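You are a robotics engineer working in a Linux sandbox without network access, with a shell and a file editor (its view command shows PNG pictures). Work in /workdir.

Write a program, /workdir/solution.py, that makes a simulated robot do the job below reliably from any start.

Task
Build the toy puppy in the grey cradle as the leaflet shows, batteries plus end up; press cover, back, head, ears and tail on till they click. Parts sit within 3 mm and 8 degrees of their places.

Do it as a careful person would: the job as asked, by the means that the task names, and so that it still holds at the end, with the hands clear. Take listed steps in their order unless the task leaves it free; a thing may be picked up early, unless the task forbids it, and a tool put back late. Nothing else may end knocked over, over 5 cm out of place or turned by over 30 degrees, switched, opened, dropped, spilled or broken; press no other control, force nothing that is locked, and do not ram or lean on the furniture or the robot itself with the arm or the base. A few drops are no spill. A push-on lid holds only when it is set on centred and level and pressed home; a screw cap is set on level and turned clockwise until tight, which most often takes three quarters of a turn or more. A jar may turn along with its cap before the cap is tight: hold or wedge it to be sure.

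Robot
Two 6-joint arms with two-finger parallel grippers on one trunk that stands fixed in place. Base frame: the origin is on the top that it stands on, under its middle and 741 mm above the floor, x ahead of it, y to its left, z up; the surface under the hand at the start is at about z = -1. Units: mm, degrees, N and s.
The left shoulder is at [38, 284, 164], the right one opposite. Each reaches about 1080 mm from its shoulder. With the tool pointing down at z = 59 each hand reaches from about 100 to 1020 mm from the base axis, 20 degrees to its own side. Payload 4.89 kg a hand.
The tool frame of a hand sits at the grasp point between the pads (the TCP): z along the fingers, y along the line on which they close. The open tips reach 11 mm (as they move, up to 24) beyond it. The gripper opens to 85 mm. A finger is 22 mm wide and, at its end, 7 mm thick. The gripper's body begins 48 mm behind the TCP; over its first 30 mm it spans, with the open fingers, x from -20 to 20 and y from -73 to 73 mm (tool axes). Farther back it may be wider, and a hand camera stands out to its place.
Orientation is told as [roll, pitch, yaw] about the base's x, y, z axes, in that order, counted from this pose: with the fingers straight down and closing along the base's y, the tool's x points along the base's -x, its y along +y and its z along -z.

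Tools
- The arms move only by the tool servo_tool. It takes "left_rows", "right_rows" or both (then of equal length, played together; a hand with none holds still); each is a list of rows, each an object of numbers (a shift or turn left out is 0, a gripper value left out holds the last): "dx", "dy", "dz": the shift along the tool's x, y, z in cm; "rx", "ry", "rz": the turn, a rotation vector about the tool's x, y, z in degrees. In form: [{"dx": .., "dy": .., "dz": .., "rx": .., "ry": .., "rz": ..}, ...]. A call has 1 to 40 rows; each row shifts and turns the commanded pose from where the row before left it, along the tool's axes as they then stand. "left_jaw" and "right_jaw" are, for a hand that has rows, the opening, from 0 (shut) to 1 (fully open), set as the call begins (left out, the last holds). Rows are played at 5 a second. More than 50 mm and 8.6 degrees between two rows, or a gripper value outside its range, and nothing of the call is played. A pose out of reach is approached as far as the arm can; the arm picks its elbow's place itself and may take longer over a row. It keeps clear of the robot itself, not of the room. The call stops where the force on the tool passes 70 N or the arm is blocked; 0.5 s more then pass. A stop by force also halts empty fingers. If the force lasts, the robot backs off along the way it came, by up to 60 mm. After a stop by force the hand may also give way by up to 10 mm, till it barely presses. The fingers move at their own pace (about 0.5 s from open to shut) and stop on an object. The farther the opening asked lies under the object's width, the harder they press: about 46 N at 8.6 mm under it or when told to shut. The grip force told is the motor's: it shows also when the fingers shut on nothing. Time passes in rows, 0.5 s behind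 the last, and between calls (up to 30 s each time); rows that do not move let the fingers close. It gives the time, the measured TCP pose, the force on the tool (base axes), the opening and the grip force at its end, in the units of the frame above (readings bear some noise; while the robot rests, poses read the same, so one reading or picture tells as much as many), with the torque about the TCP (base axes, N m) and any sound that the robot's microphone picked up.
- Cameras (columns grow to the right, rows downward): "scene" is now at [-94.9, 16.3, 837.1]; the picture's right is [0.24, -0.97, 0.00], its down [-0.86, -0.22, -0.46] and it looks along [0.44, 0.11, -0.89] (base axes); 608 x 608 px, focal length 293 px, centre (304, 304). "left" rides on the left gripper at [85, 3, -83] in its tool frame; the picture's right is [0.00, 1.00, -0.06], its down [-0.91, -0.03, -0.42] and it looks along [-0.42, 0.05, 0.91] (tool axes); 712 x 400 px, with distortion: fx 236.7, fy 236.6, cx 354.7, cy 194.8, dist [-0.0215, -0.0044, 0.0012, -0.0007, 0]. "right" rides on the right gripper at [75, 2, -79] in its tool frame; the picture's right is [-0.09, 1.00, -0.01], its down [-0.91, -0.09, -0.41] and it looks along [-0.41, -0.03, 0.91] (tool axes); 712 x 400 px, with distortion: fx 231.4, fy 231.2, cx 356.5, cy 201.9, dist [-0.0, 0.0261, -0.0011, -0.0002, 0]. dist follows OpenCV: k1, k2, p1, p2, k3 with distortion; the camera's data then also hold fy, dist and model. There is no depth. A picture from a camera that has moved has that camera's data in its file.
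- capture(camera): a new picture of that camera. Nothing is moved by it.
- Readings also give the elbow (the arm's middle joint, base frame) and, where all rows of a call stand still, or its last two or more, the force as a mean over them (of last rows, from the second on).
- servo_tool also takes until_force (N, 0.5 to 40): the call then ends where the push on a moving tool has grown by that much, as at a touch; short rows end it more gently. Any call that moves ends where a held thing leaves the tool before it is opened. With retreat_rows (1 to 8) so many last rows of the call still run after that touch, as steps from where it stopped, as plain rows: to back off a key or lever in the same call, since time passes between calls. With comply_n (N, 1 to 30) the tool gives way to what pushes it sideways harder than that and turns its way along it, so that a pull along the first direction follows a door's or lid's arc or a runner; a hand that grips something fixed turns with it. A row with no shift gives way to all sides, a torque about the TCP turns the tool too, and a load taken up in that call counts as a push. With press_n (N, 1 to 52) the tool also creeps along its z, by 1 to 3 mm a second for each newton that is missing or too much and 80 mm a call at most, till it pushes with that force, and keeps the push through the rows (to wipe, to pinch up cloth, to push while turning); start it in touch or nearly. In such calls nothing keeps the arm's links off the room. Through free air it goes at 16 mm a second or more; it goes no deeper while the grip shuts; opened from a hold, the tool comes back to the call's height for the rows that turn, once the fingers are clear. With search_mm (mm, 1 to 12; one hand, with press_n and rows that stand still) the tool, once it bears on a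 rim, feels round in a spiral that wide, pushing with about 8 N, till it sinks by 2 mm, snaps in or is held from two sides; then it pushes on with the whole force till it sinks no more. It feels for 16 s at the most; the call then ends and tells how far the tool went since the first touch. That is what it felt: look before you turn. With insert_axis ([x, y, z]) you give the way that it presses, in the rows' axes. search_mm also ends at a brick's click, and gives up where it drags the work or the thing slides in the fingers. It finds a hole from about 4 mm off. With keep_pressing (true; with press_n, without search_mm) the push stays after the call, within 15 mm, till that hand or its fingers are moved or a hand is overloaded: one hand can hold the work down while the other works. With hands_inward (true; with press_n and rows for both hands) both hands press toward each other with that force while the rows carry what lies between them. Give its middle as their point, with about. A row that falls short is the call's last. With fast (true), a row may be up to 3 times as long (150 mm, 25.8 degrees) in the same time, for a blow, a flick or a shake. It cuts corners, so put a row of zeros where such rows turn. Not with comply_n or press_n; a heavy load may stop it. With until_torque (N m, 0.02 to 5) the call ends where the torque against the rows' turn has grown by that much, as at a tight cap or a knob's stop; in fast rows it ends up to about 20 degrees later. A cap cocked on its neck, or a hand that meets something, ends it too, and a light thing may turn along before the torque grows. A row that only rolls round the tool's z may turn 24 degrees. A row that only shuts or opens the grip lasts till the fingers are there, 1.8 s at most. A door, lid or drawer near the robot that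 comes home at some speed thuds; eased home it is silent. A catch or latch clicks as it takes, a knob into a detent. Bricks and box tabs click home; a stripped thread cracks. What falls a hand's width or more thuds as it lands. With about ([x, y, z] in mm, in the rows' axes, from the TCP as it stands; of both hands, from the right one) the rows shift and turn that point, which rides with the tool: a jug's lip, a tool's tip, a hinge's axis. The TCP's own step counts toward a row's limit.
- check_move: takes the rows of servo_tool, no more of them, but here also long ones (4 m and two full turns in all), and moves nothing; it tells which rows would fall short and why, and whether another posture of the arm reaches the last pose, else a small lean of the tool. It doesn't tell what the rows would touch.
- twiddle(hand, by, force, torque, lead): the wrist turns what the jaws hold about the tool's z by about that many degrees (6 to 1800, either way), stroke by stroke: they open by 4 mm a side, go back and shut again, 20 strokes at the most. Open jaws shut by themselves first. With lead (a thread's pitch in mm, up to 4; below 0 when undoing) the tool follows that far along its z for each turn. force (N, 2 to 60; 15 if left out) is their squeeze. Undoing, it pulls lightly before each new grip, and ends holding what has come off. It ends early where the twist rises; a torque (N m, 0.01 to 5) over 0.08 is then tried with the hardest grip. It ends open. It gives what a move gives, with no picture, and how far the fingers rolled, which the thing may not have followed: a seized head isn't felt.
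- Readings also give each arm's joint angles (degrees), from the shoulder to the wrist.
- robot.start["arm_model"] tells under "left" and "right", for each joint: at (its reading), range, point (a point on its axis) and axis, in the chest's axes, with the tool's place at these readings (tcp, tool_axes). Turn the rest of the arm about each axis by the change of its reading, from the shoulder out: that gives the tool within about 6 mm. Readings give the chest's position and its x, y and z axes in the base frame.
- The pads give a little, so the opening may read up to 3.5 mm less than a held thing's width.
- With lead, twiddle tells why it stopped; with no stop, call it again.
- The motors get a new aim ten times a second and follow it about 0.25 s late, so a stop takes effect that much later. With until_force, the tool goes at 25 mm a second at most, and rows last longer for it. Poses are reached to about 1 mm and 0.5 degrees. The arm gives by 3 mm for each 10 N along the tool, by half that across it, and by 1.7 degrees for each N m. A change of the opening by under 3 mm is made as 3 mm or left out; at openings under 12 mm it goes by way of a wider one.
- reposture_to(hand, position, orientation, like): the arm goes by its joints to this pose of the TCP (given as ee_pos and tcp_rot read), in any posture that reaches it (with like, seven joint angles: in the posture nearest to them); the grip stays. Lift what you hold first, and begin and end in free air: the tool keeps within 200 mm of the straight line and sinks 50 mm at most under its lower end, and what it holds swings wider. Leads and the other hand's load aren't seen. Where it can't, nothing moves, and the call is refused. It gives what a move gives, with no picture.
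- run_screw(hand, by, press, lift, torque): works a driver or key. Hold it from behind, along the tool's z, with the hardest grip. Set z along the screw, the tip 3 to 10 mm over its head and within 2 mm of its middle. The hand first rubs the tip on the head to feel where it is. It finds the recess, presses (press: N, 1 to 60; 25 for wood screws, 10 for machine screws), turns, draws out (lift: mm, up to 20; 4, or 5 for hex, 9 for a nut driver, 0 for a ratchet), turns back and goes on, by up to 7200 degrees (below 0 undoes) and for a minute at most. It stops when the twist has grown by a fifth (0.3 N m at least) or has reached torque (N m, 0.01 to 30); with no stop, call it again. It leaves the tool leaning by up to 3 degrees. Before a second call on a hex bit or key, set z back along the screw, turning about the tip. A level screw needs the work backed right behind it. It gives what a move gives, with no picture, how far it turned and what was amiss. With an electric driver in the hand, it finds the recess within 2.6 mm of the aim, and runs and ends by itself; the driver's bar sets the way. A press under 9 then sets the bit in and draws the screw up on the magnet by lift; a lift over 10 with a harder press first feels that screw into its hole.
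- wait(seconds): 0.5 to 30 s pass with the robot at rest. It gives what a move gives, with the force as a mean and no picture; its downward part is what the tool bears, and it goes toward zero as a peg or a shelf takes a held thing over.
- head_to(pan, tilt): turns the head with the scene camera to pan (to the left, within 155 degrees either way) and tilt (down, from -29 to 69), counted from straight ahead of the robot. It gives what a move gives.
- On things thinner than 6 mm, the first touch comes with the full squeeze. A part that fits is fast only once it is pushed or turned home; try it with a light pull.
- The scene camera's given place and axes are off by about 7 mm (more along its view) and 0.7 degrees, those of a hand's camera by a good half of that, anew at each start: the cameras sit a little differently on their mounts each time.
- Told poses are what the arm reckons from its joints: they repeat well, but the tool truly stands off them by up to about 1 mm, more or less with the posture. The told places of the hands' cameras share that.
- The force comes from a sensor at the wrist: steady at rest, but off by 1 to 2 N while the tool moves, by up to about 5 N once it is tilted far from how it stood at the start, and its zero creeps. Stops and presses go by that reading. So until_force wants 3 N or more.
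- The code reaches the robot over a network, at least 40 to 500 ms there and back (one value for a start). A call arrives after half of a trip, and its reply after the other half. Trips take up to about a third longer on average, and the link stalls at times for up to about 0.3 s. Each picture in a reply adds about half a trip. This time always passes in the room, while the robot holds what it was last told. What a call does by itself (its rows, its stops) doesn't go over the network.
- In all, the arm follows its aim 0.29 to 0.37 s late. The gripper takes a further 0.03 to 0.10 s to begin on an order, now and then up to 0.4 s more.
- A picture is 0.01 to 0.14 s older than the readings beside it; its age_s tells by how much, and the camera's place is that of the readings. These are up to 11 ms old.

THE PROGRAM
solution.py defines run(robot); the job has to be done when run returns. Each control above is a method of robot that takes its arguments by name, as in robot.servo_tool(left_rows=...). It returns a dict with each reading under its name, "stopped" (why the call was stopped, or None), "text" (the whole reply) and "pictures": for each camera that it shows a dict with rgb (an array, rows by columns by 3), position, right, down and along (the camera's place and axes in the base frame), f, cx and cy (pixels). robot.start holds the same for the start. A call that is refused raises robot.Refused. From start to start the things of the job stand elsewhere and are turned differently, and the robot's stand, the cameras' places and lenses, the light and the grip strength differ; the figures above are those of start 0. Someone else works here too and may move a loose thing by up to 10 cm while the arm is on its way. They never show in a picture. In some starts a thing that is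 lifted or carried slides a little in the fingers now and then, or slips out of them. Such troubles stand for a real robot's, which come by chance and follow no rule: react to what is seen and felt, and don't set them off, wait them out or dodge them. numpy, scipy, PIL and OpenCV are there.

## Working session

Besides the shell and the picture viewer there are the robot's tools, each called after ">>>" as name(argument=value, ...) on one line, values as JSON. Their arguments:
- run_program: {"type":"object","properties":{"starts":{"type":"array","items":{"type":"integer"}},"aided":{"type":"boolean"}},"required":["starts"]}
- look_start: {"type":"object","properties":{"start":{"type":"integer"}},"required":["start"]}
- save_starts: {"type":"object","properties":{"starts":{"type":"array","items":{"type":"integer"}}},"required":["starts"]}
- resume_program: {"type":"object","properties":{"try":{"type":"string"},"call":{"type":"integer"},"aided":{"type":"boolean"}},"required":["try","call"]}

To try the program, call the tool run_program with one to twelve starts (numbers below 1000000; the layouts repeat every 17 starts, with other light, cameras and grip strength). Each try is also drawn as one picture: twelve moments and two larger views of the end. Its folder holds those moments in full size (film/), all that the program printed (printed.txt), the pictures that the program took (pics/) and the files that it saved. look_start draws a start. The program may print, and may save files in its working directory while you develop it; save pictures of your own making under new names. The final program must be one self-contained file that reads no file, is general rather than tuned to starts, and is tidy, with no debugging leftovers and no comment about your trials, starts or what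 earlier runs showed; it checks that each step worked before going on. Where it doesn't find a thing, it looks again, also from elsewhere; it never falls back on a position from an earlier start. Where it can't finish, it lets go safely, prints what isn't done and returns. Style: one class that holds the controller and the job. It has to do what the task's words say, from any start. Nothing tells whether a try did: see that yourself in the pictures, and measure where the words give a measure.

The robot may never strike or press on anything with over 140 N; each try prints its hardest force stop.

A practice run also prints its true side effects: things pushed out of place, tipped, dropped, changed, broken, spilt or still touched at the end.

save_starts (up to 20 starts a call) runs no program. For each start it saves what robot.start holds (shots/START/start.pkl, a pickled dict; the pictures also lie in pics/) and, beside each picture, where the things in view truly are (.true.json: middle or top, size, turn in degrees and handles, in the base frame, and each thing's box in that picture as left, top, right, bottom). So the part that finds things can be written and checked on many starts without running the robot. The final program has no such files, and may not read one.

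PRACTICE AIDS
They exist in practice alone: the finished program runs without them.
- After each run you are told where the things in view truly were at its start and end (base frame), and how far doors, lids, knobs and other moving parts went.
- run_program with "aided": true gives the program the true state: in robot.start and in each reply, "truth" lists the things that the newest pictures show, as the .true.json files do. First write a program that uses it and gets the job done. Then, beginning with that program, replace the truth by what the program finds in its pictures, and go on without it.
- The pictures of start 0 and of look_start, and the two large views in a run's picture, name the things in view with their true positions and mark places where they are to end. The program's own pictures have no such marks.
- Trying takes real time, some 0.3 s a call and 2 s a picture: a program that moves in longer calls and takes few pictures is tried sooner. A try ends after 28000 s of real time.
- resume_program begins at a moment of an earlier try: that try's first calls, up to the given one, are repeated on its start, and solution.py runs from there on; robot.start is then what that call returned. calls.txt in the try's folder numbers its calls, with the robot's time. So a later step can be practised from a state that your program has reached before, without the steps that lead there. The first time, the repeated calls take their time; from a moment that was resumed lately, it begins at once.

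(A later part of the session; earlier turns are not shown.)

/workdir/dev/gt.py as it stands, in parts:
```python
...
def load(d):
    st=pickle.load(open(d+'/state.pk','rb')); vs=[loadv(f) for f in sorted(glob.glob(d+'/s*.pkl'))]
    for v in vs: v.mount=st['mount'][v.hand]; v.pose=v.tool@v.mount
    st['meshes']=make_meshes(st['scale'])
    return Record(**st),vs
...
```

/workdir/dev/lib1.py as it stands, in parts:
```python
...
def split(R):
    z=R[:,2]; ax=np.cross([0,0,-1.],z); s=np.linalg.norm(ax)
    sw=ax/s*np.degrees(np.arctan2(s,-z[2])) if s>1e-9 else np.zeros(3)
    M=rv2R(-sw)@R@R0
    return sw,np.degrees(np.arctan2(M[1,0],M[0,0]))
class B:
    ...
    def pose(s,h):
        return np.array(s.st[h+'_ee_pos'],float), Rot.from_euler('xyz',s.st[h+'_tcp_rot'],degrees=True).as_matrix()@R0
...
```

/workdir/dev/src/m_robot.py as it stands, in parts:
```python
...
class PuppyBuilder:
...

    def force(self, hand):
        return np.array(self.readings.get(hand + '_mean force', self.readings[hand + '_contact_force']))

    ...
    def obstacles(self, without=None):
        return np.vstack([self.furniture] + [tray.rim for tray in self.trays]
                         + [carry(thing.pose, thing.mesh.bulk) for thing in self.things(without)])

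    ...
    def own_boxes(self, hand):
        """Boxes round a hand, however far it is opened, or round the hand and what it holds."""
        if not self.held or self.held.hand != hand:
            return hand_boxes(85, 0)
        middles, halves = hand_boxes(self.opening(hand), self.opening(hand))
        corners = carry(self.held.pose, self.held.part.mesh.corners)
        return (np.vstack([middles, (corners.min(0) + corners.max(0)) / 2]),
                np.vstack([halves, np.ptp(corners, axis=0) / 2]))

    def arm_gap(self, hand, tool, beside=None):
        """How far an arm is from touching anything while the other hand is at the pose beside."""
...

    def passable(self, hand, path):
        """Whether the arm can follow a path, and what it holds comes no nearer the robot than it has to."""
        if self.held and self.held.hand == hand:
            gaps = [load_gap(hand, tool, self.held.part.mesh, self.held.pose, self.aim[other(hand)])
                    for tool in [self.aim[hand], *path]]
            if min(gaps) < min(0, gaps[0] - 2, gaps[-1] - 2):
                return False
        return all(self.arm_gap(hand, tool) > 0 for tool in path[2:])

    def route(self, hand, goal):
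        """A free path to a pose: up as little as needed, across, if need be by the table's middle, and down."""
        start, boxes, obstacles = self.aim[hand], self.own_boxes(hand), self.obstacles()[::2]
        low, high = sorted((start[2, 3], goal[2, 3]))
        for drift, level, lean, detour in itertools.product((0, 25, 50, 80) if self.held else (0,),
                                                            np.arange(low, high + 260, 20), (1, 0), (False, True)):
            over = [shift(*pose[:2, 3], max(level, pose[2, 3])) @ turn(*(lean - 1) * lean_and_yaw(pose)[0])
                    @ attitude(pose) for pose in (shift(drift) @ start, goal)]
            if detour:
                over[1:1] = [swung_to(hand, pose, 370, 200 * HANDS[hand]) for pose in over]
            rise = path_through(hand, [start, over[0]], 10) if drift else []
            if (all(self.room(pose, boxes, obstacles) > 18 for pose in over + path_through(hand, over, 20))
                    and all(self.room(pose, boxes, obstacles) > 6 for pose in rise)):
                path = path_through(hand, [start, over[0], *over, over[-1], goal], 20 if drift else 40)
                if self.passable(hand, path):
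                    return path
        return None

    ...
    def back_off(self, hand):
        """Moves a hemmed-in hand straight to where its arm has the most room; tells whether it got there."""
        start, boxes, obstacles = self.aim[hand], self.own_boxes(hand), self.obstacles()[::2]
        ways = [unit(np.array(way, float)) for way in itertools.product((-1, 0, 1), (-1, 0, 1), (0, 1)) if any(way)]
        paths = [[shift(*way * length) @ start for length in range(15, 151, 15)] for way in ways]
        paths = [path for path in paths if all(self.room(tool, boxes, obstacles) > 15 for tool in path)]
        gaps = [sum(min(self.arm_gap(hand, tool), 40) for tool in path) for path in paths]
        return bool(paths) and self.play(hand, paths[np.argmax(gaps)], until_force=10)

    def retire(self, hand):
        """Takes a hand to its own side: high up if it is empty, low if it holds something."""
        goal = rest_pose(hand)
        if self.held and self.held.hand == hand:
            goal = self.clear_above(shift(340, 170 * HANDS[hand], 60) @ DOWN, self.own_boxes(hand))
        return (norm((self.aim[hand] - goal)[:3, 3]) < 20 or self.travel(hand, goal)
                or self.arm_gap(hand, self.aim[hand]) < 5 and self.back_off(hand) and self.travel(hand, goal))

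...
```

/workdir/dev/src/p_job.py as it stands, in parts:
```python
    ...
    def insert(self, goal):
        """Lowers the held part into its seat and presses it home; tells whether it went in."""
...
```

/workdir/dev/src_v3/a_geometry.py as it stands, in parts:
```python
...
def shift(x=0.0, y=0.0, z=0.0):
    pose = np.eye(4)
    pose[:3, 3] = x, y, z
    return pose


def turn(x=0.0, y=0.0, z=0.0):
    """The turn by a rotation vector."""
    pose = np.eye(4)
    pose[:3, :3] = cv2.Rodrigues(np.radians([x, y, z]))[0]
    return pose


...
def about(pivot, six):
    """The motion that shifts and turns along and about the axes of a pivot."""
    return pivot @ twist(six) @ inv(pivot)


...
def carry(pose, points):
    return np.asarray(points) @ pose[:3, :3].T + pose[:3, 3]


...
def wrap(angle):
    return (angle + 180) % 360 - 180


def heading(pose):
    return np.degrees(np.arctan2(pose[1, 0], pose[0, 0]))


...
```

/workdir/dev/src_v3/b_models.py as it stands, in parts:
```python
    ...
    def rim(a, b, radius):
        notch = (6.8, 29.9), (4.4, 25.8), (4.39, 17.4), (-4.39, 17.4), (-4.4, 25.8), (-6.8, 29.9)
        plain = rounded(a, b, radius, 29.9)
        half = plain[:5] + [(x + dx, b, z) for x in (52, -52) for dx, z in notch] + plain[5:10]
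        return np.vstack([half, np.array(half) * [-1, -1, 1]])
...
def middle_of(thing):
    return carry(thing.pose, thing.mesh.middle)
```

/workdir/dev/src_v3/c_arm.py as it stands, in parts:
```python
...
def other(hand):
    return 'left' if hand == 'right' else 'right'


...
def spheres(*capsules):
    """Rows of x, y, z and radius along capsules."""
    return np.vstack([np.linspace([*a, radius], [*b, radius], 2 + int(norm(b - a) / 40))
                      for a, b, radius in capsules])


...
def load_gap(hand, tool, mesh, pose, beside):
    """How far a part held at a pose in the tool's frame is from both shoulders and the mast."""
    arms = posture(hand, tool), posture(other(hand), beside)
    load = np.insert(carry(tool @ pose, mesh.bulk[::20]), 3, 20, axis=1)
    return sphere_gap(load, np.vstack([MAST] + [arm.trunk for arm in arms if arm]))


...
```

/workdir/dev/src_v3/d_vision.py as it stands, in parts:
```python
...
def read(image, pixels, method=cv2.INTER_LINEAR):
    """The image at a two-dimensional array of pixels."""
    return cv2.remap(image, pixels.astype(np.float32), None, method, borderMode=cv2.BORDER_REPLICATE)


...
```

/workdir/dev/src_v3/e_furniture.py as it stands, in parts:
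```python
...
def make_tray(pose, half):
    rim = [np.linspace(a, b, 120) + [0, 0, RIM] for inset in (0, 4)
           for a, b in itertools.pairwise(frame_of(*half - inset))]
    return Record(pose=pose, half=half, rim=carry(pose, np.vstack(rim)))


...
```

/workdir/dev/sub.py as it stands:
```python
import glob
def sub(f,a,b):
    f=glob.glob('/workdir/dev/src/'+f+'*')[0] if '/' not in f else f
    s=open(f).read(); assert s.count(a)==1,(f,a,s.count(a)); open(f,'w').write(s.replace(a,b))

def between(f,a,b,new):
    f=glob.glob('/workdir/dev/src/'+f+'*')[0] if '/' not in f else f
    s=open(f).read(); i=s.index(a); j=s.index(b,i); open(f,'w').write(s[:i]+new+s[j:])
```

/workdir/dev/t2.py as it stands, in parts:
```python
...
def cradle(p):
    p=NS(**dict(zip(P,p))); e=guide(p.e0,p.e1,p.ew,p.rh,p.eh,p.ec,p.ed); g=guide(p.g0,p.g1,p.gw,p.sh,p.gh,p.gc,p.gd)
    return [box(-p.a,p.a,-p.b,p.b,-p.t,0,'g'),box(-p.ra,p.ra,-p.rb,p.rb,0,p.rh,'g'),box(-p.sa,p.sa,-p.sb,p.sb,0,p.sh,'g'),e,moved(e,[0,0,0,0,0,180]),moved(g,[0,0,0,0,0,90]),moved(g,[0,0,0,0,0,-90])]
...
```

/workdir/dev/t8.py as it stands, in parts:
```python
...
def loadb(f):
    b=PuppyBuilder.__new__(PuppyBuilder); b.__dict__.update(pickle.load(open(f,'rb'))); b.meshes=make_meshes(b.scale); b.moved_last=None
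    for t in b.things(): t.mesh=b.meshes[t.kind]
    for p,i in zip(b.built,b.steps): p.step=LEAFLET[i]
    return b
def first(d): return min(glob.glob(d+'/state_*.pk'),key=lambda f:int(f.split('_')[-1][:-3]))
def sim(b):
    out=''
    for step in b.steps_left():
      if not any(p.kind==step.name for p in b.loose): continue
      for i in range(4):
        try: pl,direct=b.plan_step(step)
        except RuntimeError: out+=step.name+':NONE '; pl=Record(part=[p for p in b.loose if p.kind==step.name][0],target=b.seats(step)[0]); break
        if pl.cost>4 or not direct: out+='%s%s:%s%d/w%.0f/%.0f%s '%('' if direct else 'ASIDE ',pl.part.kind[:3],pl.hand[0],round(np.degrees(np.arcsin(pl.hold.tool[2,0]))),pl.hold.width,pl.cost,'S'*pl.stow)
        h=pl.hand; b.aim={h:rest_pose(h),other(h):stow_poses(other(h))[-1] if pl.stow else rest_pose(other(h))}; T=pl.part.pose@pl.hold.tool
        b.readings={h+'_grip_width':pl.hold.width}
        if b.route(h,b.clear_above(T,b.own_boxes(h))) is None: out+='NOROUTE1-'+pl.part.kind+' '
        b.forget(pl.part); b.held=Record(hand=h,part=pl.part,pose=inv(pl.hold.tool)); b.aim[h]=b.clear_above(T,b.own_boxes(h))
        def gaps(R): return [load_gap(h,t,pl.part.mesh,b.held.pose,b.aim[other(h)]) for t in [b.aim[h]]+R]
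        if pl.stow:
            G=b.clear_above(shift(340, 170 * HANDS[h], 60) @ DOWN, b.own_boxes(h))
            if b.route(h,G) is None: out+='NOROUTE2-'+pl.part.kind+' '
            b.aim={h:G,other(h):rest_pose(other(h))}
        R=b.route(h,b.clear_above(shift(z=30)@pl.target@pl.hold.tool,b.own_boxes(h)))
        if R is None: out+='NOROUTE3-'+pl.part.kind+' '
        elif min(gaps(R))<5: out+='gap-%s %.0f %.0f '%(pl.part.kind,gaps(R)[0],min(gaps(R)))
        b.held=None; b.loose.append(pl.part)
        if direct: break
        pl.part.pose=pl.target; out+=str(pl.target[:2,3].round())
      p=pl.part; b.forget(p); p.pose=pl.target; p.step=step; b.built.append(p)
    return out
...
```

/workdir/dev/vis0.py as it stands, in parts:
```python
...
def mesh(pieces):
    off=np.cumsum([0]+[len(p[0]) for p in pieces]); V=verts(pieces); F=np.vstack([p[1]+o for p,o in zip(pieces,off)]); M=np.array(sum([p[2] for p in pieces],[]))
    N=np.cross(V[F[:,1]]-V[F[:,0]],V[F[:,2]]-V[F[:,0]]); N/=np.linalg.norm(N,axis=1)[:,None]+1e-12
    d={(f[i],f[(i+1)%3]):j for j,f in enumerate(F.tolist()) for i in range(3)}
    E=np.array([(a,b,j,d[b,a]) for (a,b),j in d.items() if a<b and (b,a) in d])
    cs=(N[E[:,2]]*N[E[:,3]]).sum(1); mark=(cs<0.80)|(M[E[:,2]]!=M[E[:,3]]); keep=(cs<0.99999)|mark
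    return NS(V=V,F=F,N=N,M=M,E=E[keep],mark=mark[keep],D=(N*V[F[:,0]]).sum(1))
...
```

```bash
cd /workdir && python3 dev/sm.py runs/025_* | cut -c1-170 | grep -v " LINE \| TRACK " | head -70; python3 - <<'E'
import cv2
print(cv2.imread('/workdir/runs/025_start100/film.png').shape)
E
ls runs/025_start100/film
```

```text
== runs/025_start100
#42 belly TROUBLE #44 RuntimeError('the gearbox beside it has been moved')
#42 belly SURVEY [299. -455. 38.] ['gearbox']
#42 belly SURVEYED [] [('bac', 2.53), ('hea', 2.14), ('bel', 2.17)]
#399 ear INSERT touch:5.5 touch:5.4 touch:5.3 touch:1.0 8(7):0.8 10(10):0.9 17(16):0.6 24(23):0.2 31(30):-0.6* 1(5):-0.2 [0.9 0.4]
worst [1.3 1.3 1.6] co22 ba29 ta34 he27 ea30 ea16
== runs/025_start101
#118 battery INSERT touch:36.9 touch:36.9 touch:0.8 8(7):0.8 1(1):0.8 [-0.4 -0.2]
#359 head INSERT touch:10.3 touch:9.9 8(5):7.0 10(9):6.0 17(16):4.6 24(20):-0.4* 1(4):-0.2 [0. -0.4]
worst [1.7 1.1 1.8] co23 ba21 ta29 he20 ea16 ea7
== runs/025_start102
worst [1.3 0.9 2.1] co22 ba29 ta16 he20 ea30 ea23
== runs/025_start103
#355 head INSERT touch:9.9 8(6):8.4 10(9):7.9 17(14):5.9 24(22):4.9 31(27):0.1* 1(4):0.3 [0.4 0.]
#384 ear INSERT touch:6.3 touch:6.5 touch:1.5 8(7):1.3 10(10):1.2 17(16):1.0 24(22):0.1* 1(4):0.4 [-0.1 -0.6]
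worst [1.3 1.4 1.8] co16 ba22 ta23 he27 ea22 ea16
== runs/025_start104
#117 battery INSERT touch:33.3 touch:33.4 touch:33.3 touch:33.4 touch:33.1 touch:0.0 8(7):0.0 1(2):0.0 [0.1 -0.2]
#200 left leg SURVEY [196. -104. 29.] ['left leg']
#200 left leg SURVEYED [] [('rig', 2.36)]
worst [1.  1.3 1.8] co23 ba29 ta37 he13 ea23 ea31
== runs/025_start105
#42 belly INSERT touch:8.7 8(4):-0.2 1(1):-0.1 [0.6 -0.2]
#92 battery INSERT touch:34.1 touch:34.1 touch:34.1 touch:34.2 touch:0.5 8(7):0.5 1(2):0.5 [0.1 0.5]
#305 tail PRESS_ON touch:41.7 10(9):41.3 17(16):41.2 24(23):40.7 31(30):40.0 38(37):39.7* 1(7):40.6
#371 head TROUBLE #374 RuntimeError('it is no longer where it was')
#371 head SURVEY [357. 466. 29.] ['head']
#371 head SURVEYED [] []
worst [1.6 1.3 1.5] co22 ba29 he28 ea30 ea15
== runs/025_start106
worst [1.3 1.4 1.8] co16 ba22 ta23 he34 ea16 ea30
== runs/025_start107
#117 battery INSERT touch:35.4 touch:35.4 touch:35.5 touch:35.5 touch:35.3 touch:35.6 touch:35.5 touch:35.4 touch:0.3 8(7):0.3 1(1):0.3 [1.1 0.7]
#337 collar TROUBLE #340 RuntimeError('it is no longer where it was')
#337 collar SURVEY [443. -301. 4.] ['collar']
#337 collar SURVEYED [] [('ear', 2.23), ('ear', 2.19)]
worst [1.2 1.5 2. ] co16 ba29 ta37 he26 ea23 ea24
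== runs/025_start108
#42 belly #60 t189 r 8 [308.7 -134.7 109.4] lean [-1.4 -25.6] yaw 176.1 err [-0.3 0.4 -9.6] F [-0.14 -1.03 3.96] w 45.6 {'press_n': 8.0} NOT
#42 belly INSERT touch:9.6 8(4):-0.0 1(2):-0.1 [-0.7 0.4]
#295 tail INSERT touch:7.0 touch:2.1 8(8):1.9 10(10):1.9 17(16):1.7 24(23):1.6 31(30):0.4* 1(5):0.5 [0.2 -0.7]
worst [1.3 1.2 1.4] co23 ba15 ta30 he27 ea16 ea16
== runs/025_start109
#42 belly TROUBLE #44 RuntimeError('the gearbox beside it has been moved')
#42 belly SURVEY [218. -259. 40.] ['gearbox']
#42 belly SURVEYED [] [('bac', 2.43), ('hea', 2.33), ('bel', 2.39)]
#52 belly INSERT touch:10.3 8(4):0.8 1(1):1.0 [0.5 0.4]
#104 battery INSERT touch:37.4 touch:1.3 8(7):1.2 1(2):1.3 [-0.1 0.3]
#211 left leg TROUBLE #227 RuntimeError('it has slid too far in the fingers')
#211 left leg SURVEY [419. -15. 36.] ['left leg']
#211 left leg SURVEYED [] []
#405 head INSERT touch:9.2 8(7):8.8 14(12):6.6 10(10):6.6 17(16):6.4 24(22):5.6 31(29):4.4 38(36):4.1 45(41):-1.1* 1(8):-0.9 [0.4 0.2]
worst [1.5 1.4 1.8] co30 ba29 ta32 he41 ea24 ea16
(1000, 1280, 3)
00_0s.png
01_32s.png
02_79s.png
03_138s.png
04_208s.png
05_271s.png
06_390s.png
07_483s.png
08_605s.png
09_748s.png
10_1039s.png
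11_1196s.png
```

```bash
cd /workdir && awk '/STATE work tail/{p=1} /STATE work collar/{p=0} p{print}' runs/025_start105/log.txt | cut -c1-200 | grep -v "fit \|look" | tail -32; awk '/STATE work left leg 211/{p=1} p{print} /SURVEYED/{if(p)exit}' runs/025_start109/log.txt | cut -c1-200 | grep  "PLAN\|TRACK\|LINE\|TROUBLE\|track"; cat > dev/ends.py <<'E'
import cv2,sys,numpy as np
ims=[]
for d in sys.argv[1:]:
    im=cv2.imread(d+'/film.png'); im=cv2.resize(im[-460:],None,fx=.4,fy=.4,interpolation=cv2.INTER_AREA); cv2.putText(im,d.split('start')[-1],(3,30),0,.6,(0,0,255),2); ims.append(im)
while len(ims)%3: ims.append(ims[0]*0)
cv2.imwrite('/tmp/a.jpg',np.vstack([np.hstack(ims[i:i+3]) for i in range(0,len(ims),3)]))
E
python3 -c "
import cv2
cv2.imwrite('/tmp/a.jpg',cv2.imread('/workdir/runs/025_start105/film.png')[-460:])"
```

```text
   track tail first 1.94 best 1.94   [0. 0. 0.] [-0. -0.  0.]
   #319 t782 r 3 [333.1  52.  186.8] lean [0. 0.] yaw 89.9 err [ 0.3 -0.2 -0.3] F [-1.3 -0.9 -0.5] w 17.9 {'until_force': 5}   
   #321 t788 l 20 [369.2 180.8 313.2] lean [-43.5  11.6] yaw -105.0 err [-1.  -0.  -0.4] F [-0.65 -1.29 -0.1 ] w 76.4    
   tail s102,s103 x [-0.5  0.1  0.5 -0.   0.1 -1.3] e 0.60 c 0.78 m 1.78 slack [ 0.6 -1.1  0.6]
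LINE [1.78, 1.79, 1.49, 1.23, 0.94] [-0.5  0.1  0.5] [-0.   0.1 -1.3]
   #323 t791 r 4 [333.8  50.4 179.9] lean [ 0.2 -0. ] yaw 89.2 err [ 0.  -0.1 -0.3] F [-1.  -0.4  0.1] w 17.9 {'until_force': 5}   
   #324 t794 r 12 [333.8  50.4 164. ] lean [ 0.2 -0. ] yaw 89.2 err [0.1 0.4 4.8] F [-0.8  0.4  1.2] w 17.9 {'until_force': 5} NOT stopped in row 12 (right hand): FORCE; the commanded pose now lies on
   #325 t796 r 8 [333.8  50.4 168.8] lean [ 0.2 -0. ] yaw 89.2 err [ 0.2  0.5 -0.2] F [-1.85 -0.58  7.28] w 17.9 {'press_n': 8.1}   
   #326 t799 r 8 [334.   50.9 168.6] lean [-0.2  0.2] yaw 89.2 err [0.  0.2 0. ] F [-2.43 -0.64  9.69] w 17.9 {'press_n': 10.1}   
   #327 t801 r 8 [334.   51.1 168.6] lean [0.  0.1] yaw 89.2 err [ 0.3 -0.2 -0.1] F [-3.41 -1.17 15.99] w 17.9 {'press_n': 17.1}   
   #328 t804 r 8 [334.3  50.9 168.5] lean [0.2 0.1] yaw 89.2 err [-0.1  0.  -0.1] F [-4.28 -2.21 23.19] w 17.9 {'press_n': 24.1}   
   #329 t806 r 8 [334.2  50.9 168.4] lean [ 0.2 -0. ] yaw 89.2 err [ 0.1  0.  -0.1] F [-4.63 -3.33 29.89] w 17.9 {'press_n': 31.1}   
   #330 t808 r 8 [334.3  50.9 168.3] lean [ 0.3 -0.1] yaw 89.2 err [-0.2  0.4 -4.3] F [-4.45 -3.64 34.51] w 18.4 {'press_n': 38.1}   
   #331 t811 r 8 [334.1  51.3 164. ] lean [ 0.3 -0.2] yaw 89.2 err [ 0.  -0.4  0.4] F [-1.68  1.15  6.  ] w 18.4 {'press_n': 1.1}   
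INSERT touch:0.8 8(7):0.6 10(10):0.6 17(16):0.5 24(23):0.4 31(30):0.3 38(35):-4.0 1(6):-3.6 [0.3 0.5]
   #332 t812 r 1 [334.1  50.9 164.4] lean [0.1 0.1] yaw 89.2 err [ 0.1 -0.9 -1. ] F [-0.92  0.08  0.45] w 25.3    
   #333 t814 r 7 [334.2  50.  228.4] lean [0.1 0.1] yaw 89.2 err [-0.3 -0.1  0.3] F [-0.7 -0.6 -0.4] w 25.3    
   #334 t816 r 1 [333.9  49.9 228.7] lean [0.2 0.1] yaw 89.2 err [0. 0. 0.] F [-0.67 -0.75 -0.43] w 75.9    
INSPECT tail True [-0.6 -0.1  1.5] [-0.2 -0.1 -0.2] [2.1, 1.8, 1.74] 
STATE press_on 336
   #337 t821 l 20 [400. 560. 360.] lean [0. 0.] yaw 0.0 err [ 0.1 -0.1 -0.3] F [-0.46  0.19  0.2 ] w 76.4    
   #338 t826 r 16 [332.7  38.4 234.6] lean [0. 0.] yaw 178.6 err [-0.1  0.7  0. ] F [-0.75 -0.33 -0.36] w 0.0    
   #339 t829 r 13 [332.7  38.4 197.6] lean [0. 0.] yaw 178.6 err [ 0.2 -0.4 12.1] F [-0.5 -0.4  1.2] w 0.0 {'until_force': 5} NOT stopped in row 11 (right hand): FORCE; the commanded pose now lies on 
   #340 t831 r 8 [332.7  38.6 209.7] lean [0. 0.] yaw 178.6 err [ 0.6 -0.7 -0.4] F [-1.7  -2.04  9.08] w 0.0 {'press_n': 10.1}   
   #341 t834 r 8 [333.3  37.9 209.3] lean [-0.1  0. ] yaw 178.7 err [ 0.1  0.1 -0.1] F [-2.12 -3.84 16.13] w 0.0 {'press_n': 17.1}   
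   #342 t836 r 8 [333.4  38.  209.2] lean [-0.1 -0.2] yaw 178.7 err [ 0.3 -0.4 -0.5] F [-2.06 -6.6  23.23] w 0.0 {'press_n': 24.1}   
   #343 t838 r 8 [333.7  37.6 208.7] lean [-0.3 -0.4] yaw 178.7 err [ 1.1 -0.8 -0.7] F [-1.58 -9.41 29.67] w 0.0 {'press_n': 31.1}   
   #344 t841 r 8 [334.8  36.8 208. ] lean [-0.3 -0.6] yaw 178.6 err [-0.5  0.2 -0.3] F [ -3.39 -10.33  36.98] w 0.0 {'press_n': 38.1}   {'heard': 'snap'}
   #345 t843 r 8 [334.3  37.  207.7] lean [-0.2 -0.6] yaw 178.6 err [-1.6  1.2  0.9] F [-1.59 -2.1   6.76] w 0.0 {'press_n': 1.1}   
   #346 t845 r 3 [332.7  38.2 233.6] lean [-0.1 -0.1] yaw 178.7 err [-0.1 -0.1 -0.8] F [-0.9 -0.4 -0.3] w 0.0    
   #347 t846 r 1 [332.6  38.1 232.8] lean [-0.1  0. ] yaw 178.7 err [ 0. -0.  0.] F [-1.09 -0.59 -0.45] w 75.9    
PRESS_ON touch:41.7 10(9):41.3 17(16):41.2 24(23):40.7 31(30):40.0 38(37):39.7* 1(7):40.6
PLAN #211 t589 cpu140 left leg [265.  512.7  -1.4] [  0.    0.  152.8] right cost 72.5 [-0.  13.7 78.5] lean [-25.  -0.] yaw -90.0 stow w 31.9 open 49.9
   track left leg first 2.64 best 2.66   [0. 0. 0.] [ 0.  0. -0.]
   track left leg first 2.97 best 2.97   [0. 0. 0.] [ 0.  0. -0.]
TROUBLE #227 RuntimeError('it has slid too far in the fingers')
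   track left leg first 2.90 best 2.90   [0. 0. 0.] [ 0.  0. -0.]
```

View /tmp/a.jpg

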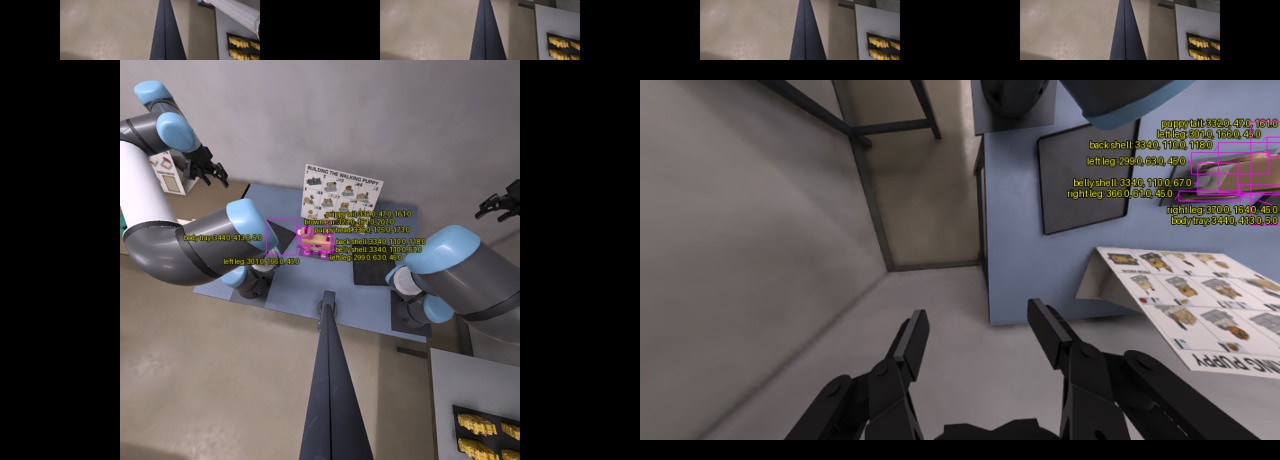

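>>> save_starts(starts=[5001,5102,5203,5304,5405,5506,5607,5708,5809,5910,61011,71112,81213,91314,101415,211516,321617,431718,541819,951920])

```text
shots/5001: start.pkl, pics/000_scene.true.json, pics/000_right.true.json, pics/000_left.true.json
shots/5102: start.pkl, pics/000_scene.true.json, pics/000_right.true.json, pics/000_left.true.json
shots/5203: start.pkl, pics/000_scene.true.json, pics/000_right.true.json, pics/000_left.true.json
shots/5304: start.pkl, pics/000_scene.true.json, pics/000_right.true.json, pics/000_left.true.json
shots/5405: start.pkl, pics/000_scene.true.json, pics/000_right.true.json, pics/000_left.true.json
shots/5506: start.pkl, pics/000_scene.true.json, pics/000_right.true.json, pics/000_left.true.json
shots/5607: start.pkl, pics/000_scene.true.json, pics/000_right.true.json, pics/000_left.true.json
shots/5708: start.pkl, pics/000_scene.true.json, pics/000_right.true.json, pics/000_left.true.json
shots/5809: start.pkl, pics/000_scene.true.json, pics/000_right.true.json, pics/000_left.true.json
shots/5910: start.pkl, pics/000_scene.true.json, pics/000_right.true.json, pics/000_left.true.json
shots/61011: start.pkl, pics/000_scene.true.json, pics/000_right.true.json, pics/000_left.true.json
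shots/71112: start.pkl, pics/000_scene.true.json, pics/000_right.true.json, pics/000_left.true.json
shots/81213: start.pkl, pics/000_scene.true.json, pics/000_right.true.json, pics/000_left.true.json
shots/91314: start.pkl, pics/000_scene.true.json, pics/000_right.true.json, pics/000_left.true.json
shots/101415: start.pkl, pics/000_scene.true.json, pics/000_right.true.json, pics/000_left.true.json
shots/211516: start.pkl, pics/000_scene.true.json, pics/000_right.true.json, pics/000_left.true.json
shots/321617: start.pkl, pics/000_scene.true.json, pics/000_right.true.json, pics/000_left.true.json
shots/431718: start.pkl, pics/000_scene.true.json, pics/000_right.true.json, pics/000_left.true.json
shots/541819: start.pkl, pics/000_scene.true.json, pics/000_right.true.json, pics/000_left.true.json
shots/951920: start.pkl, pics/000_scene.true.json, pics/000_right.true.json, pics/000_left.true.json
```

```bash
cd /workdir && ls shots | wc -l; ls shots/5001 shots/5001/pics; python3 - <<'E'
import json,glob,collections
seen=collections.Counter(); odd=[]
for d in glob.glob('shots/*'):
    for f in glob.glob(d+'/pics/*.true.json'):
        j=json.load(open(f)); T=j if isinstance(j,list) else j.get('things',j)
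        for t in T:
            seen[t['name']]+=1
            if t.get('tilt',0)>3 and 'leaflet' not in t['name']: odd.append((d,t['name'],t['tilt']))
print(seen); print(odd[:20]); print([t for t in T if 'batt' in t['name']][:1])
E
```

```text
46
shots/5001:
pics
start.pkl

shots/5001/pics:
000_left.json
000_left.png
000_left.true.json
000_right.json
000_right.png
000_right.true.json
000_scene.json
000_scene.png
000_scene.true.json
Counter({'green battery': 276, 'right leg': 276, 'left leg': 267, 'brown ear': 234, 'belly shell': 138, 'tested gearbox': 138, 'red collar': 138, 'battery cover': 138, 'back shell': 138, 'puppy head': 138, 'puppy tail': 135, 'puppy leaflet': 117, 'body tray': 18, 'limb tray': 12, 'toy bed': 3})
[]
[{'name': 'green battery', 'centre': [435.0, -95.0, 27.0], 'size': [14.0, 14.0, 49.0], 'yaw': 139.0, 'tilt': 0, 'foot_top_z': [3.0, 52.0], 'box': [183, 71, 207, 82]}]
```

```bash
cd /workdir && cat > dev/t14.py <<'E'
__name__='x'
exec(open('/workdir/dev/t8.py').read())
L={}
for d in sorted(glob.glob('/workdir/runs/02[0-9]_*')):
    if glob.glob(d+'/state_*.pk') and int(first(d).split('_')[-1][:-3])<60: L[int(d.split('start')[-1])%17]=first(d)
def show():
  for k,f in sorted(L.items()):
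    b=loadb(f); big=[p for p in b.loose if p.kind=='back'][0]
    tr=sorted(b.trays,key=lambda t:norm((t.pose-big.pose)[:2,3]))
    print(k,'s%.2f'%b.scale,'cr',b.cradle.pose[:2,3].round(),round(heading(b.cradle.pose)),*['| %s %s %d'%(t.pose[:2,3].round(),t.half.round(),wrap(4*heading(t.pose))/4) for t in tr],'leaf',b.furniture[b.furniture[:,2]<b.table+10].mean(0)[:2].round(),len(b.loose))
E
python3 -c "
exec(open('dev/t14.py').read()); show()"
```

```text
0 s0.96 cr [303.  78.] 89 | [319. 375.] [125. 120.] 20 | [ 366. -191.] [124. 120.] 4 leaf [540.  21.] 15
1 s1.08 cr [332.  65.] 84 | [384. 375.] [126. 132.] -34 | [ 331. -268.] [131. 126.] 42 leaf [567.  51.] 15
2 s0.98 cr [321.  23.] 95 | [310. 325.] [136. 141.] -1 | [ 339. -283.] [141. 135.] 4 leaf [528.  -6.] 15
3 s0.99 cr [334. 110.] 88 | [345. 413.] [122. 126.] -18 | [ 296. -231.] [124. 121.] 7 leaf [528.  60.] 15
4 s0.98 cr [310. -84.] 96 | [ 349. -426.] [134. 130.] 0 | [264. 223.] [133. 129.] 17 leaf [534.  33.] 15
5 s1.04 cr [273.  57.] 97 | [307. 341.] [121. 126.] -2 | [ 367. -213.] [126. 121.] 2 leaf [528.  33.] 15
6 s1.02 cr [ 310. -135.] 87 | [ 304. -423.] [135. 131.] 7 | [260. 150.] [136. 131.] 23 leaf [ 543. -120.] 15
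7 s1.06 cr [292. 126.] 88 | [ 217. -192.] [144. 138.] 1 | [343. 432.] [138. 144.] -2 leaf [528. 213.] 15
8 s1.02 cr [326. -83.] 91 | [ 337. -407.] [129. 134.] -4 | [321. 242.] [129. 134.] -29 leaf [ 519. -201.] 15
9 s0.93 cr [300.  26.] 91 | [340. 326.] [133. 129.] 20 | [ 338. -223.] [134. 129.] 0 leaf [519. -93.] 15
10 s1.07 cr [311. -82.] 92 | [247. 204.] [140. 135.] 4 | [ 328. -396.] [135. 140.] -24 leaf [ 531. -147.] 15
11 s0.94 cr [312.  -7.] 96 | [318. 247.] [127. 122.] 0 | [ 332. -291.] [122. 127.] -1 leaf [513.  84.] 15
12 s0.93 cr [306.  64.] 86 | [332. 361.] [121. 127.] -33 | [ 276. -257.] [121. 126.] -5 leaf [534. 114.] 15
13 s1.03 cr [335.  17.] 89 | [310. 325.] [132. 137.] -2 | [ 289. -268.] [136. 130.] 3 leaf [552. -66.] 15
14 s1.02 cr [310. -73.] 95 | [289. 267.] [131. 127.] 7 | [ 369. -376.] [131. 126.] 27 leaf [ 549. -138.] 15
15 s1.01 cr [ 287. -124.] 90 | [ 308. -407.] [144. 138.] 0 | [275. 179.] [139. 144.] -9 leaf [ 492. -201.] 15
16 s1.07 cr [292. 122.] 93 | [304. 443.] [129. 124.] 19 | [ 251. -185.] [130. 125.] 1 leaf [498.  33.] 15
```

```bash
cd /workdir && cat >> dev/t14.py <<'E'
def synth(seed):
  rng=np.random.default_rng(seed)
  while True:
    b=loadb(L[rng.integers(17)]); c=np.array([rng.uniform(270,338),rng.uniform(-138,138)])
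    own=[min(range(2),key=lambda i:norm((b.trays[i].pose-p.pose)[:2,3])) for p in b.loose]
    M=shift(*c,b.cradle.pose[2,3])@turn(z=rng.uniform(83,97))@inv(b.cradle.pose); d=M[:3,3]
    b.furniture=b.furniture+[c[0]-b.cradle.pose[0,3],c[1]-b.cradle.pose[1,3],0]; b.cradle.pose=M@b.cradle.pose
    b.keep_out=np.vstack([spheres((*carry(b.cradle.pose, [(-60, 0, 135), (55, 0, 175)]), 35)), np.insert(b.furniture[::2], 3, 0, axis=1)])
    side=rng.choice([1,-1]); ok=True
    for i,t in enumerate(b.trays):
        P=shift(rng.uniform(215,385),c[1]+side*(1-2*i)*rng.uniform(255,345),t.pose[2,3])@turn(z=heading(t.pose)-wrap(4*heading(t.pose))/4+rng.normal()*17)
        for p,o in zip(b.loose,own):
            if o==i: p.pose=P@inv(t.pose)@p.pose
        b.trays[i]=t=make_tray(P,t.half)
        ok&=np.hypot(t.rim[:,0]-60,abs(t.rim[:,1])-420).min()>95 and KDTree(carry(b.cradle.pose,b.cradle.mesh.bulk)).query(t.rim)[0].min()>8 and KDTree(b.furniture).query(t.rim)[0].min()>15
    if ok:
        for p in b.loose:
            if p.mesh.half[0]<40 or p.kind=='head':
                old=p.pose; p.pose=about(shift(*middle_of(p)),(0,0,0,0,0,rng.uniform(0,360)))@old
                if KDTree(b.obstacles(p)[:,:2]).query(carry(p.pose,p.mesh.bulk)[:,:2])[0].min()<8: p.pose=old
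            elif rng.random()<.5: p.pose=about(shift(*middle_of(p)),(0,0,0,0,0,180))@p.pose
        return b
def main(a,n):
  for s in range(a,a+n):
    t0=time.time(); b=synth(s); head='%d cr%s %s'%(s,b.cradle.pose[:2,3].round(),[t.pose[:2,3].round().astype(int).tolist() for t in b.trays])
    out=sim(b); print(head,' '.join(w for w in out.replace('left ','l').replace('right ','r').split() if not ('/w' in w and float(w.split('/')[2].split('[')[0].rstrip('S'))<14)),round(time.time()-t0),flush=True)
E
for a in 0 100; do timeout 560 python3 -c "
exec(open('dev/t14.py').read()); main($a,40)" > /tmp/sy$a.txt 2>&1 & done; wait; cat /tmp/sy0.txt /tmp/sy100.txt | cut -c1-260
```

```text
0 cr[ 288. -127.] [[353, -464], [339, 177]]  18
1 cr[312.  76.] [[371, 335], [293, -184]]  13
2 cr[290.  87.] [[317, 407], [224, -193]] bel:l-12/w46/18 gap-belly 13 4 16
3 cr[305. -19.] [[340, 322], [325, -337]] lef:r0/w32/21S lef:r0/w32/29S 32
4 cr[334.  46.] [[300, -254], [378, 332]]  28
5 cr[288. 105.] [[330, -229], [367, 438]] rig:r12/w32/45S NOROUTE2-rleg 45
6 cr[307. 102.] [[326, 410], [291, -242]]  17
7 cr[333.  14.] [[365, 327], [279, -278]] rig:l0/w28/21S ASIDE [ 390. -330.] 33
8 cr[337. -50.] [[363, 240], [278, -315]] rig:l0/w28/17S ear:l0/w12/32S ASIDE [ 405. -435.] 27
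9 cr[323. 135.] [[365, 472], [309, -203]]  28
10 cr[293.  21.] [[356, -318], [342, 288]]  16
11 cr[327.  -9.] [[341, 263], [317, -345]] bel:r-12/w46/14 25
12 cr[292. -91.] [[370, 230], [336, -394]]  17
13 cr[323. 132.] [[340, 477], [317, -210]]  28
14 cr[331.  14.] [[329, 272], [363, -255]] ear:l0/w11/27S 33
15 cr[338. -12.] [[259, -301], [333, 248]] rig:r0/w28/20S 20
16 cr[ 299. -112.] [[321, -369], [351, 160]]  36
17 cr[ 311. -115.] [[356, 143], [319, -371]] rig:l0/w28/33S ASIDE [ 405. -435.] 44
18 cr[321. -44.] [[274, 233], [375, -383]] ear:r52/w12/14 20
19 cr[319. -17.] [[301, 253], [323, -281]] ear:l0/w11/29S 38
20 cr[ 291. -127.] [[271, 180], [373, -400]]  17
100 cr[289.  36.] [[317, -267], [300, 360]] bel:l25/w46/28 21
101 cr[ 295. -123.] [[358, -451], [295, 220]] rig:r0/w32/16S 31
102 cr[310.  89.] [[331, 386], [311, -255]] lef:r0/w32/33S 29
103 cr[285. -88.] [[361, 177], [327, -406]] ASIDE [ 390. ear:l-12/w11/77S NOROUTE2-ear 51
104 cr[322. -34.] [[334, -330], [362, 231]]  12
105 cr[316.  31.] [[324, 343], [327, -244]]  18
106 cr[285.  77.] [[307, -266], [300, 416]] lef:r0/w29/30S ASIDE [417. ear:r0/w13/24S 23
107 cr[302.   1.] [[298, -261], [383, 271]]  29
108 cr[308. -25.] [[385, -297], [253, 294]] rig:r0/w28/31S 23
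109 cr[327.  69.] [[317, -203], [301, 373]] ASIDE [179. 87.]ASIDE [177. ear:r0/w11/28S 39
110 cr[309. 126.] [[303, -180], [330, 414]] bel:l-12/w46/15 ASIDE [ 386. 33
111 cr[ 319. -116.] [[283, 223], [319, -438]] bel:l12/w62/38S lef:r0/w32/16S lef:r0/w32/20S 35
112 cr[334. 134.] [[350, 413], [306, -184]] bel:l12/w49/14 28
113 cr[312. -59.] [[262, 262], [351, -333]] bel:l-12/w47/18 ear:l0/w13/29S 35
114 cr[280. -18.] [[318, -331], [302, 317]] lef:r0/w29/22S lef:r0/w29/34S 22
115 cr[298. 110.] [[364, 365], [315, -148]]  18
116 cr[330. 126.] [[301, 435], [308, -157]] ASIDE [450. ear:r12/w13/23S 23
117 cr[329.  52.] [[309, 380], [367, -255]] bel:r0/w63/34S 29
118 cr[325.  49.] [[296, 359], [318, -280]] bel:r0/w46/35S lef:l0/w31/18S 30
```

```bash
cd /workdir && cat > /tmp/e.py <<'E'
exec(open('/workdir/dev/sub.py').read())
between('m_','    def passable(','    def route(','''    def load_room(self, hand, tool):
        """How far what a hand holds is from the robot."""
        if not self.holding(hand):
            return np.inf
        return load_gap(hand, tool, self.held.part.mesh, self.held.pose, self.aim[other(hand)])

    def passable(self, hand, path):
        """Whether the arm can follow a path, and what it holds comes no nearer the robot than it has to."""
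        gaps = [self.load_room(hand, tool) for tool in [self.aim[hand], *path]]
        return (min(gaps) >= min(0, gaps[0] - 2, gaps[-1] - 2)
                and all(self.arm_gap(hand, tool) > 0 for tool in path[2:]))

''')
sub('m_','''    def force(self, hand):''','''    def holding(self, hand):
        return self.held is not None and self.held.hand == hand

    def force(self, hand):''')
sub('m_','if not self.held or self.held.hand != hand:','if not self.holding(hand):')
sub('m_','''        if self.held and self.held.hand == hand:
            goal''','''        if self.holding(hand):
            goal''')
sub('n_','if self.held and self.held.hand == hand:','if self.holding(hand):')
sub('m_','sum(min(self.arm_gap(hand, tool), 40) for tool in path) for path in paths]','''sum(min(self.arm_gap(hand, tool), self.load_room(hand, tool), 40) for tool in path)
                for path in paths]''')
sub('m_','or self.arm_gap(hand, self.aim[hand]) < 5 and self.back_off(hand) and','or self.back_off(hand) and')
s=open('/workdir/dev/t8.py').read()
s=s.replace("""            if b.route(h,G) is None: out+='NOROUTE2-'+pl.part.kind+' '
""","""            if b.route(h,G) is None:
                def play(h,path,*a,**k):
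                    print(h,b.aim[h][:3,3],round(b.load_room(h,b.aim[h])),[(round(b.arm_gap(h,t)),round(b.load_room(h,t))) for t in path],path[-1][:3,3]); b.aim[h]=path[-1]; return True
                b.play=play; out+='NOROUTE2-'+pl.part.kind+' backoff %s %s '%(b.back_off(h),b.route(h,G) is not None)
""")
open('/workdir/dev/t8.py','w').write(s)
E
python3 /tmp/e.py; for a in 5 103; do timeout 560 python3 -c "
exec(open('dev/t14.py').read()); main($a,1)" > /tmp/sy$a.txt 2>&1 & done; wait; cat /tmp/sy5.txt /tmp/sy103.txt | cut -c1-260
```

```text
right [266.98 446.52 108.94] 118 [(39, 118), (46, 117), (51, 117), (57, 118), (63, 119), (69, 120), (74, 121), (80, 123), (84, 127), (88, 131)] [266.98 340.46 215.  ]
5 cr[288. 105.] [[330, -229], [367, 438]] rig:r12/w32/45S NOROUTE2-rleg backoff True True 49
left [ 223.62 -497.26   71.79] 81 [(25, 87), (33, 94), (42, 102), (49, 111), (57, 121), (64, 130), (70, 141), (71, 152), (72, 163), (72, 175)] [ 329.69 -391.19   71.79]
103 cr[285. -88.] [[361, 177], [327, -406]] ASIDE [ 390. ear:l-12/w11/77S NOROUTE2-ear backoff True True 56
```

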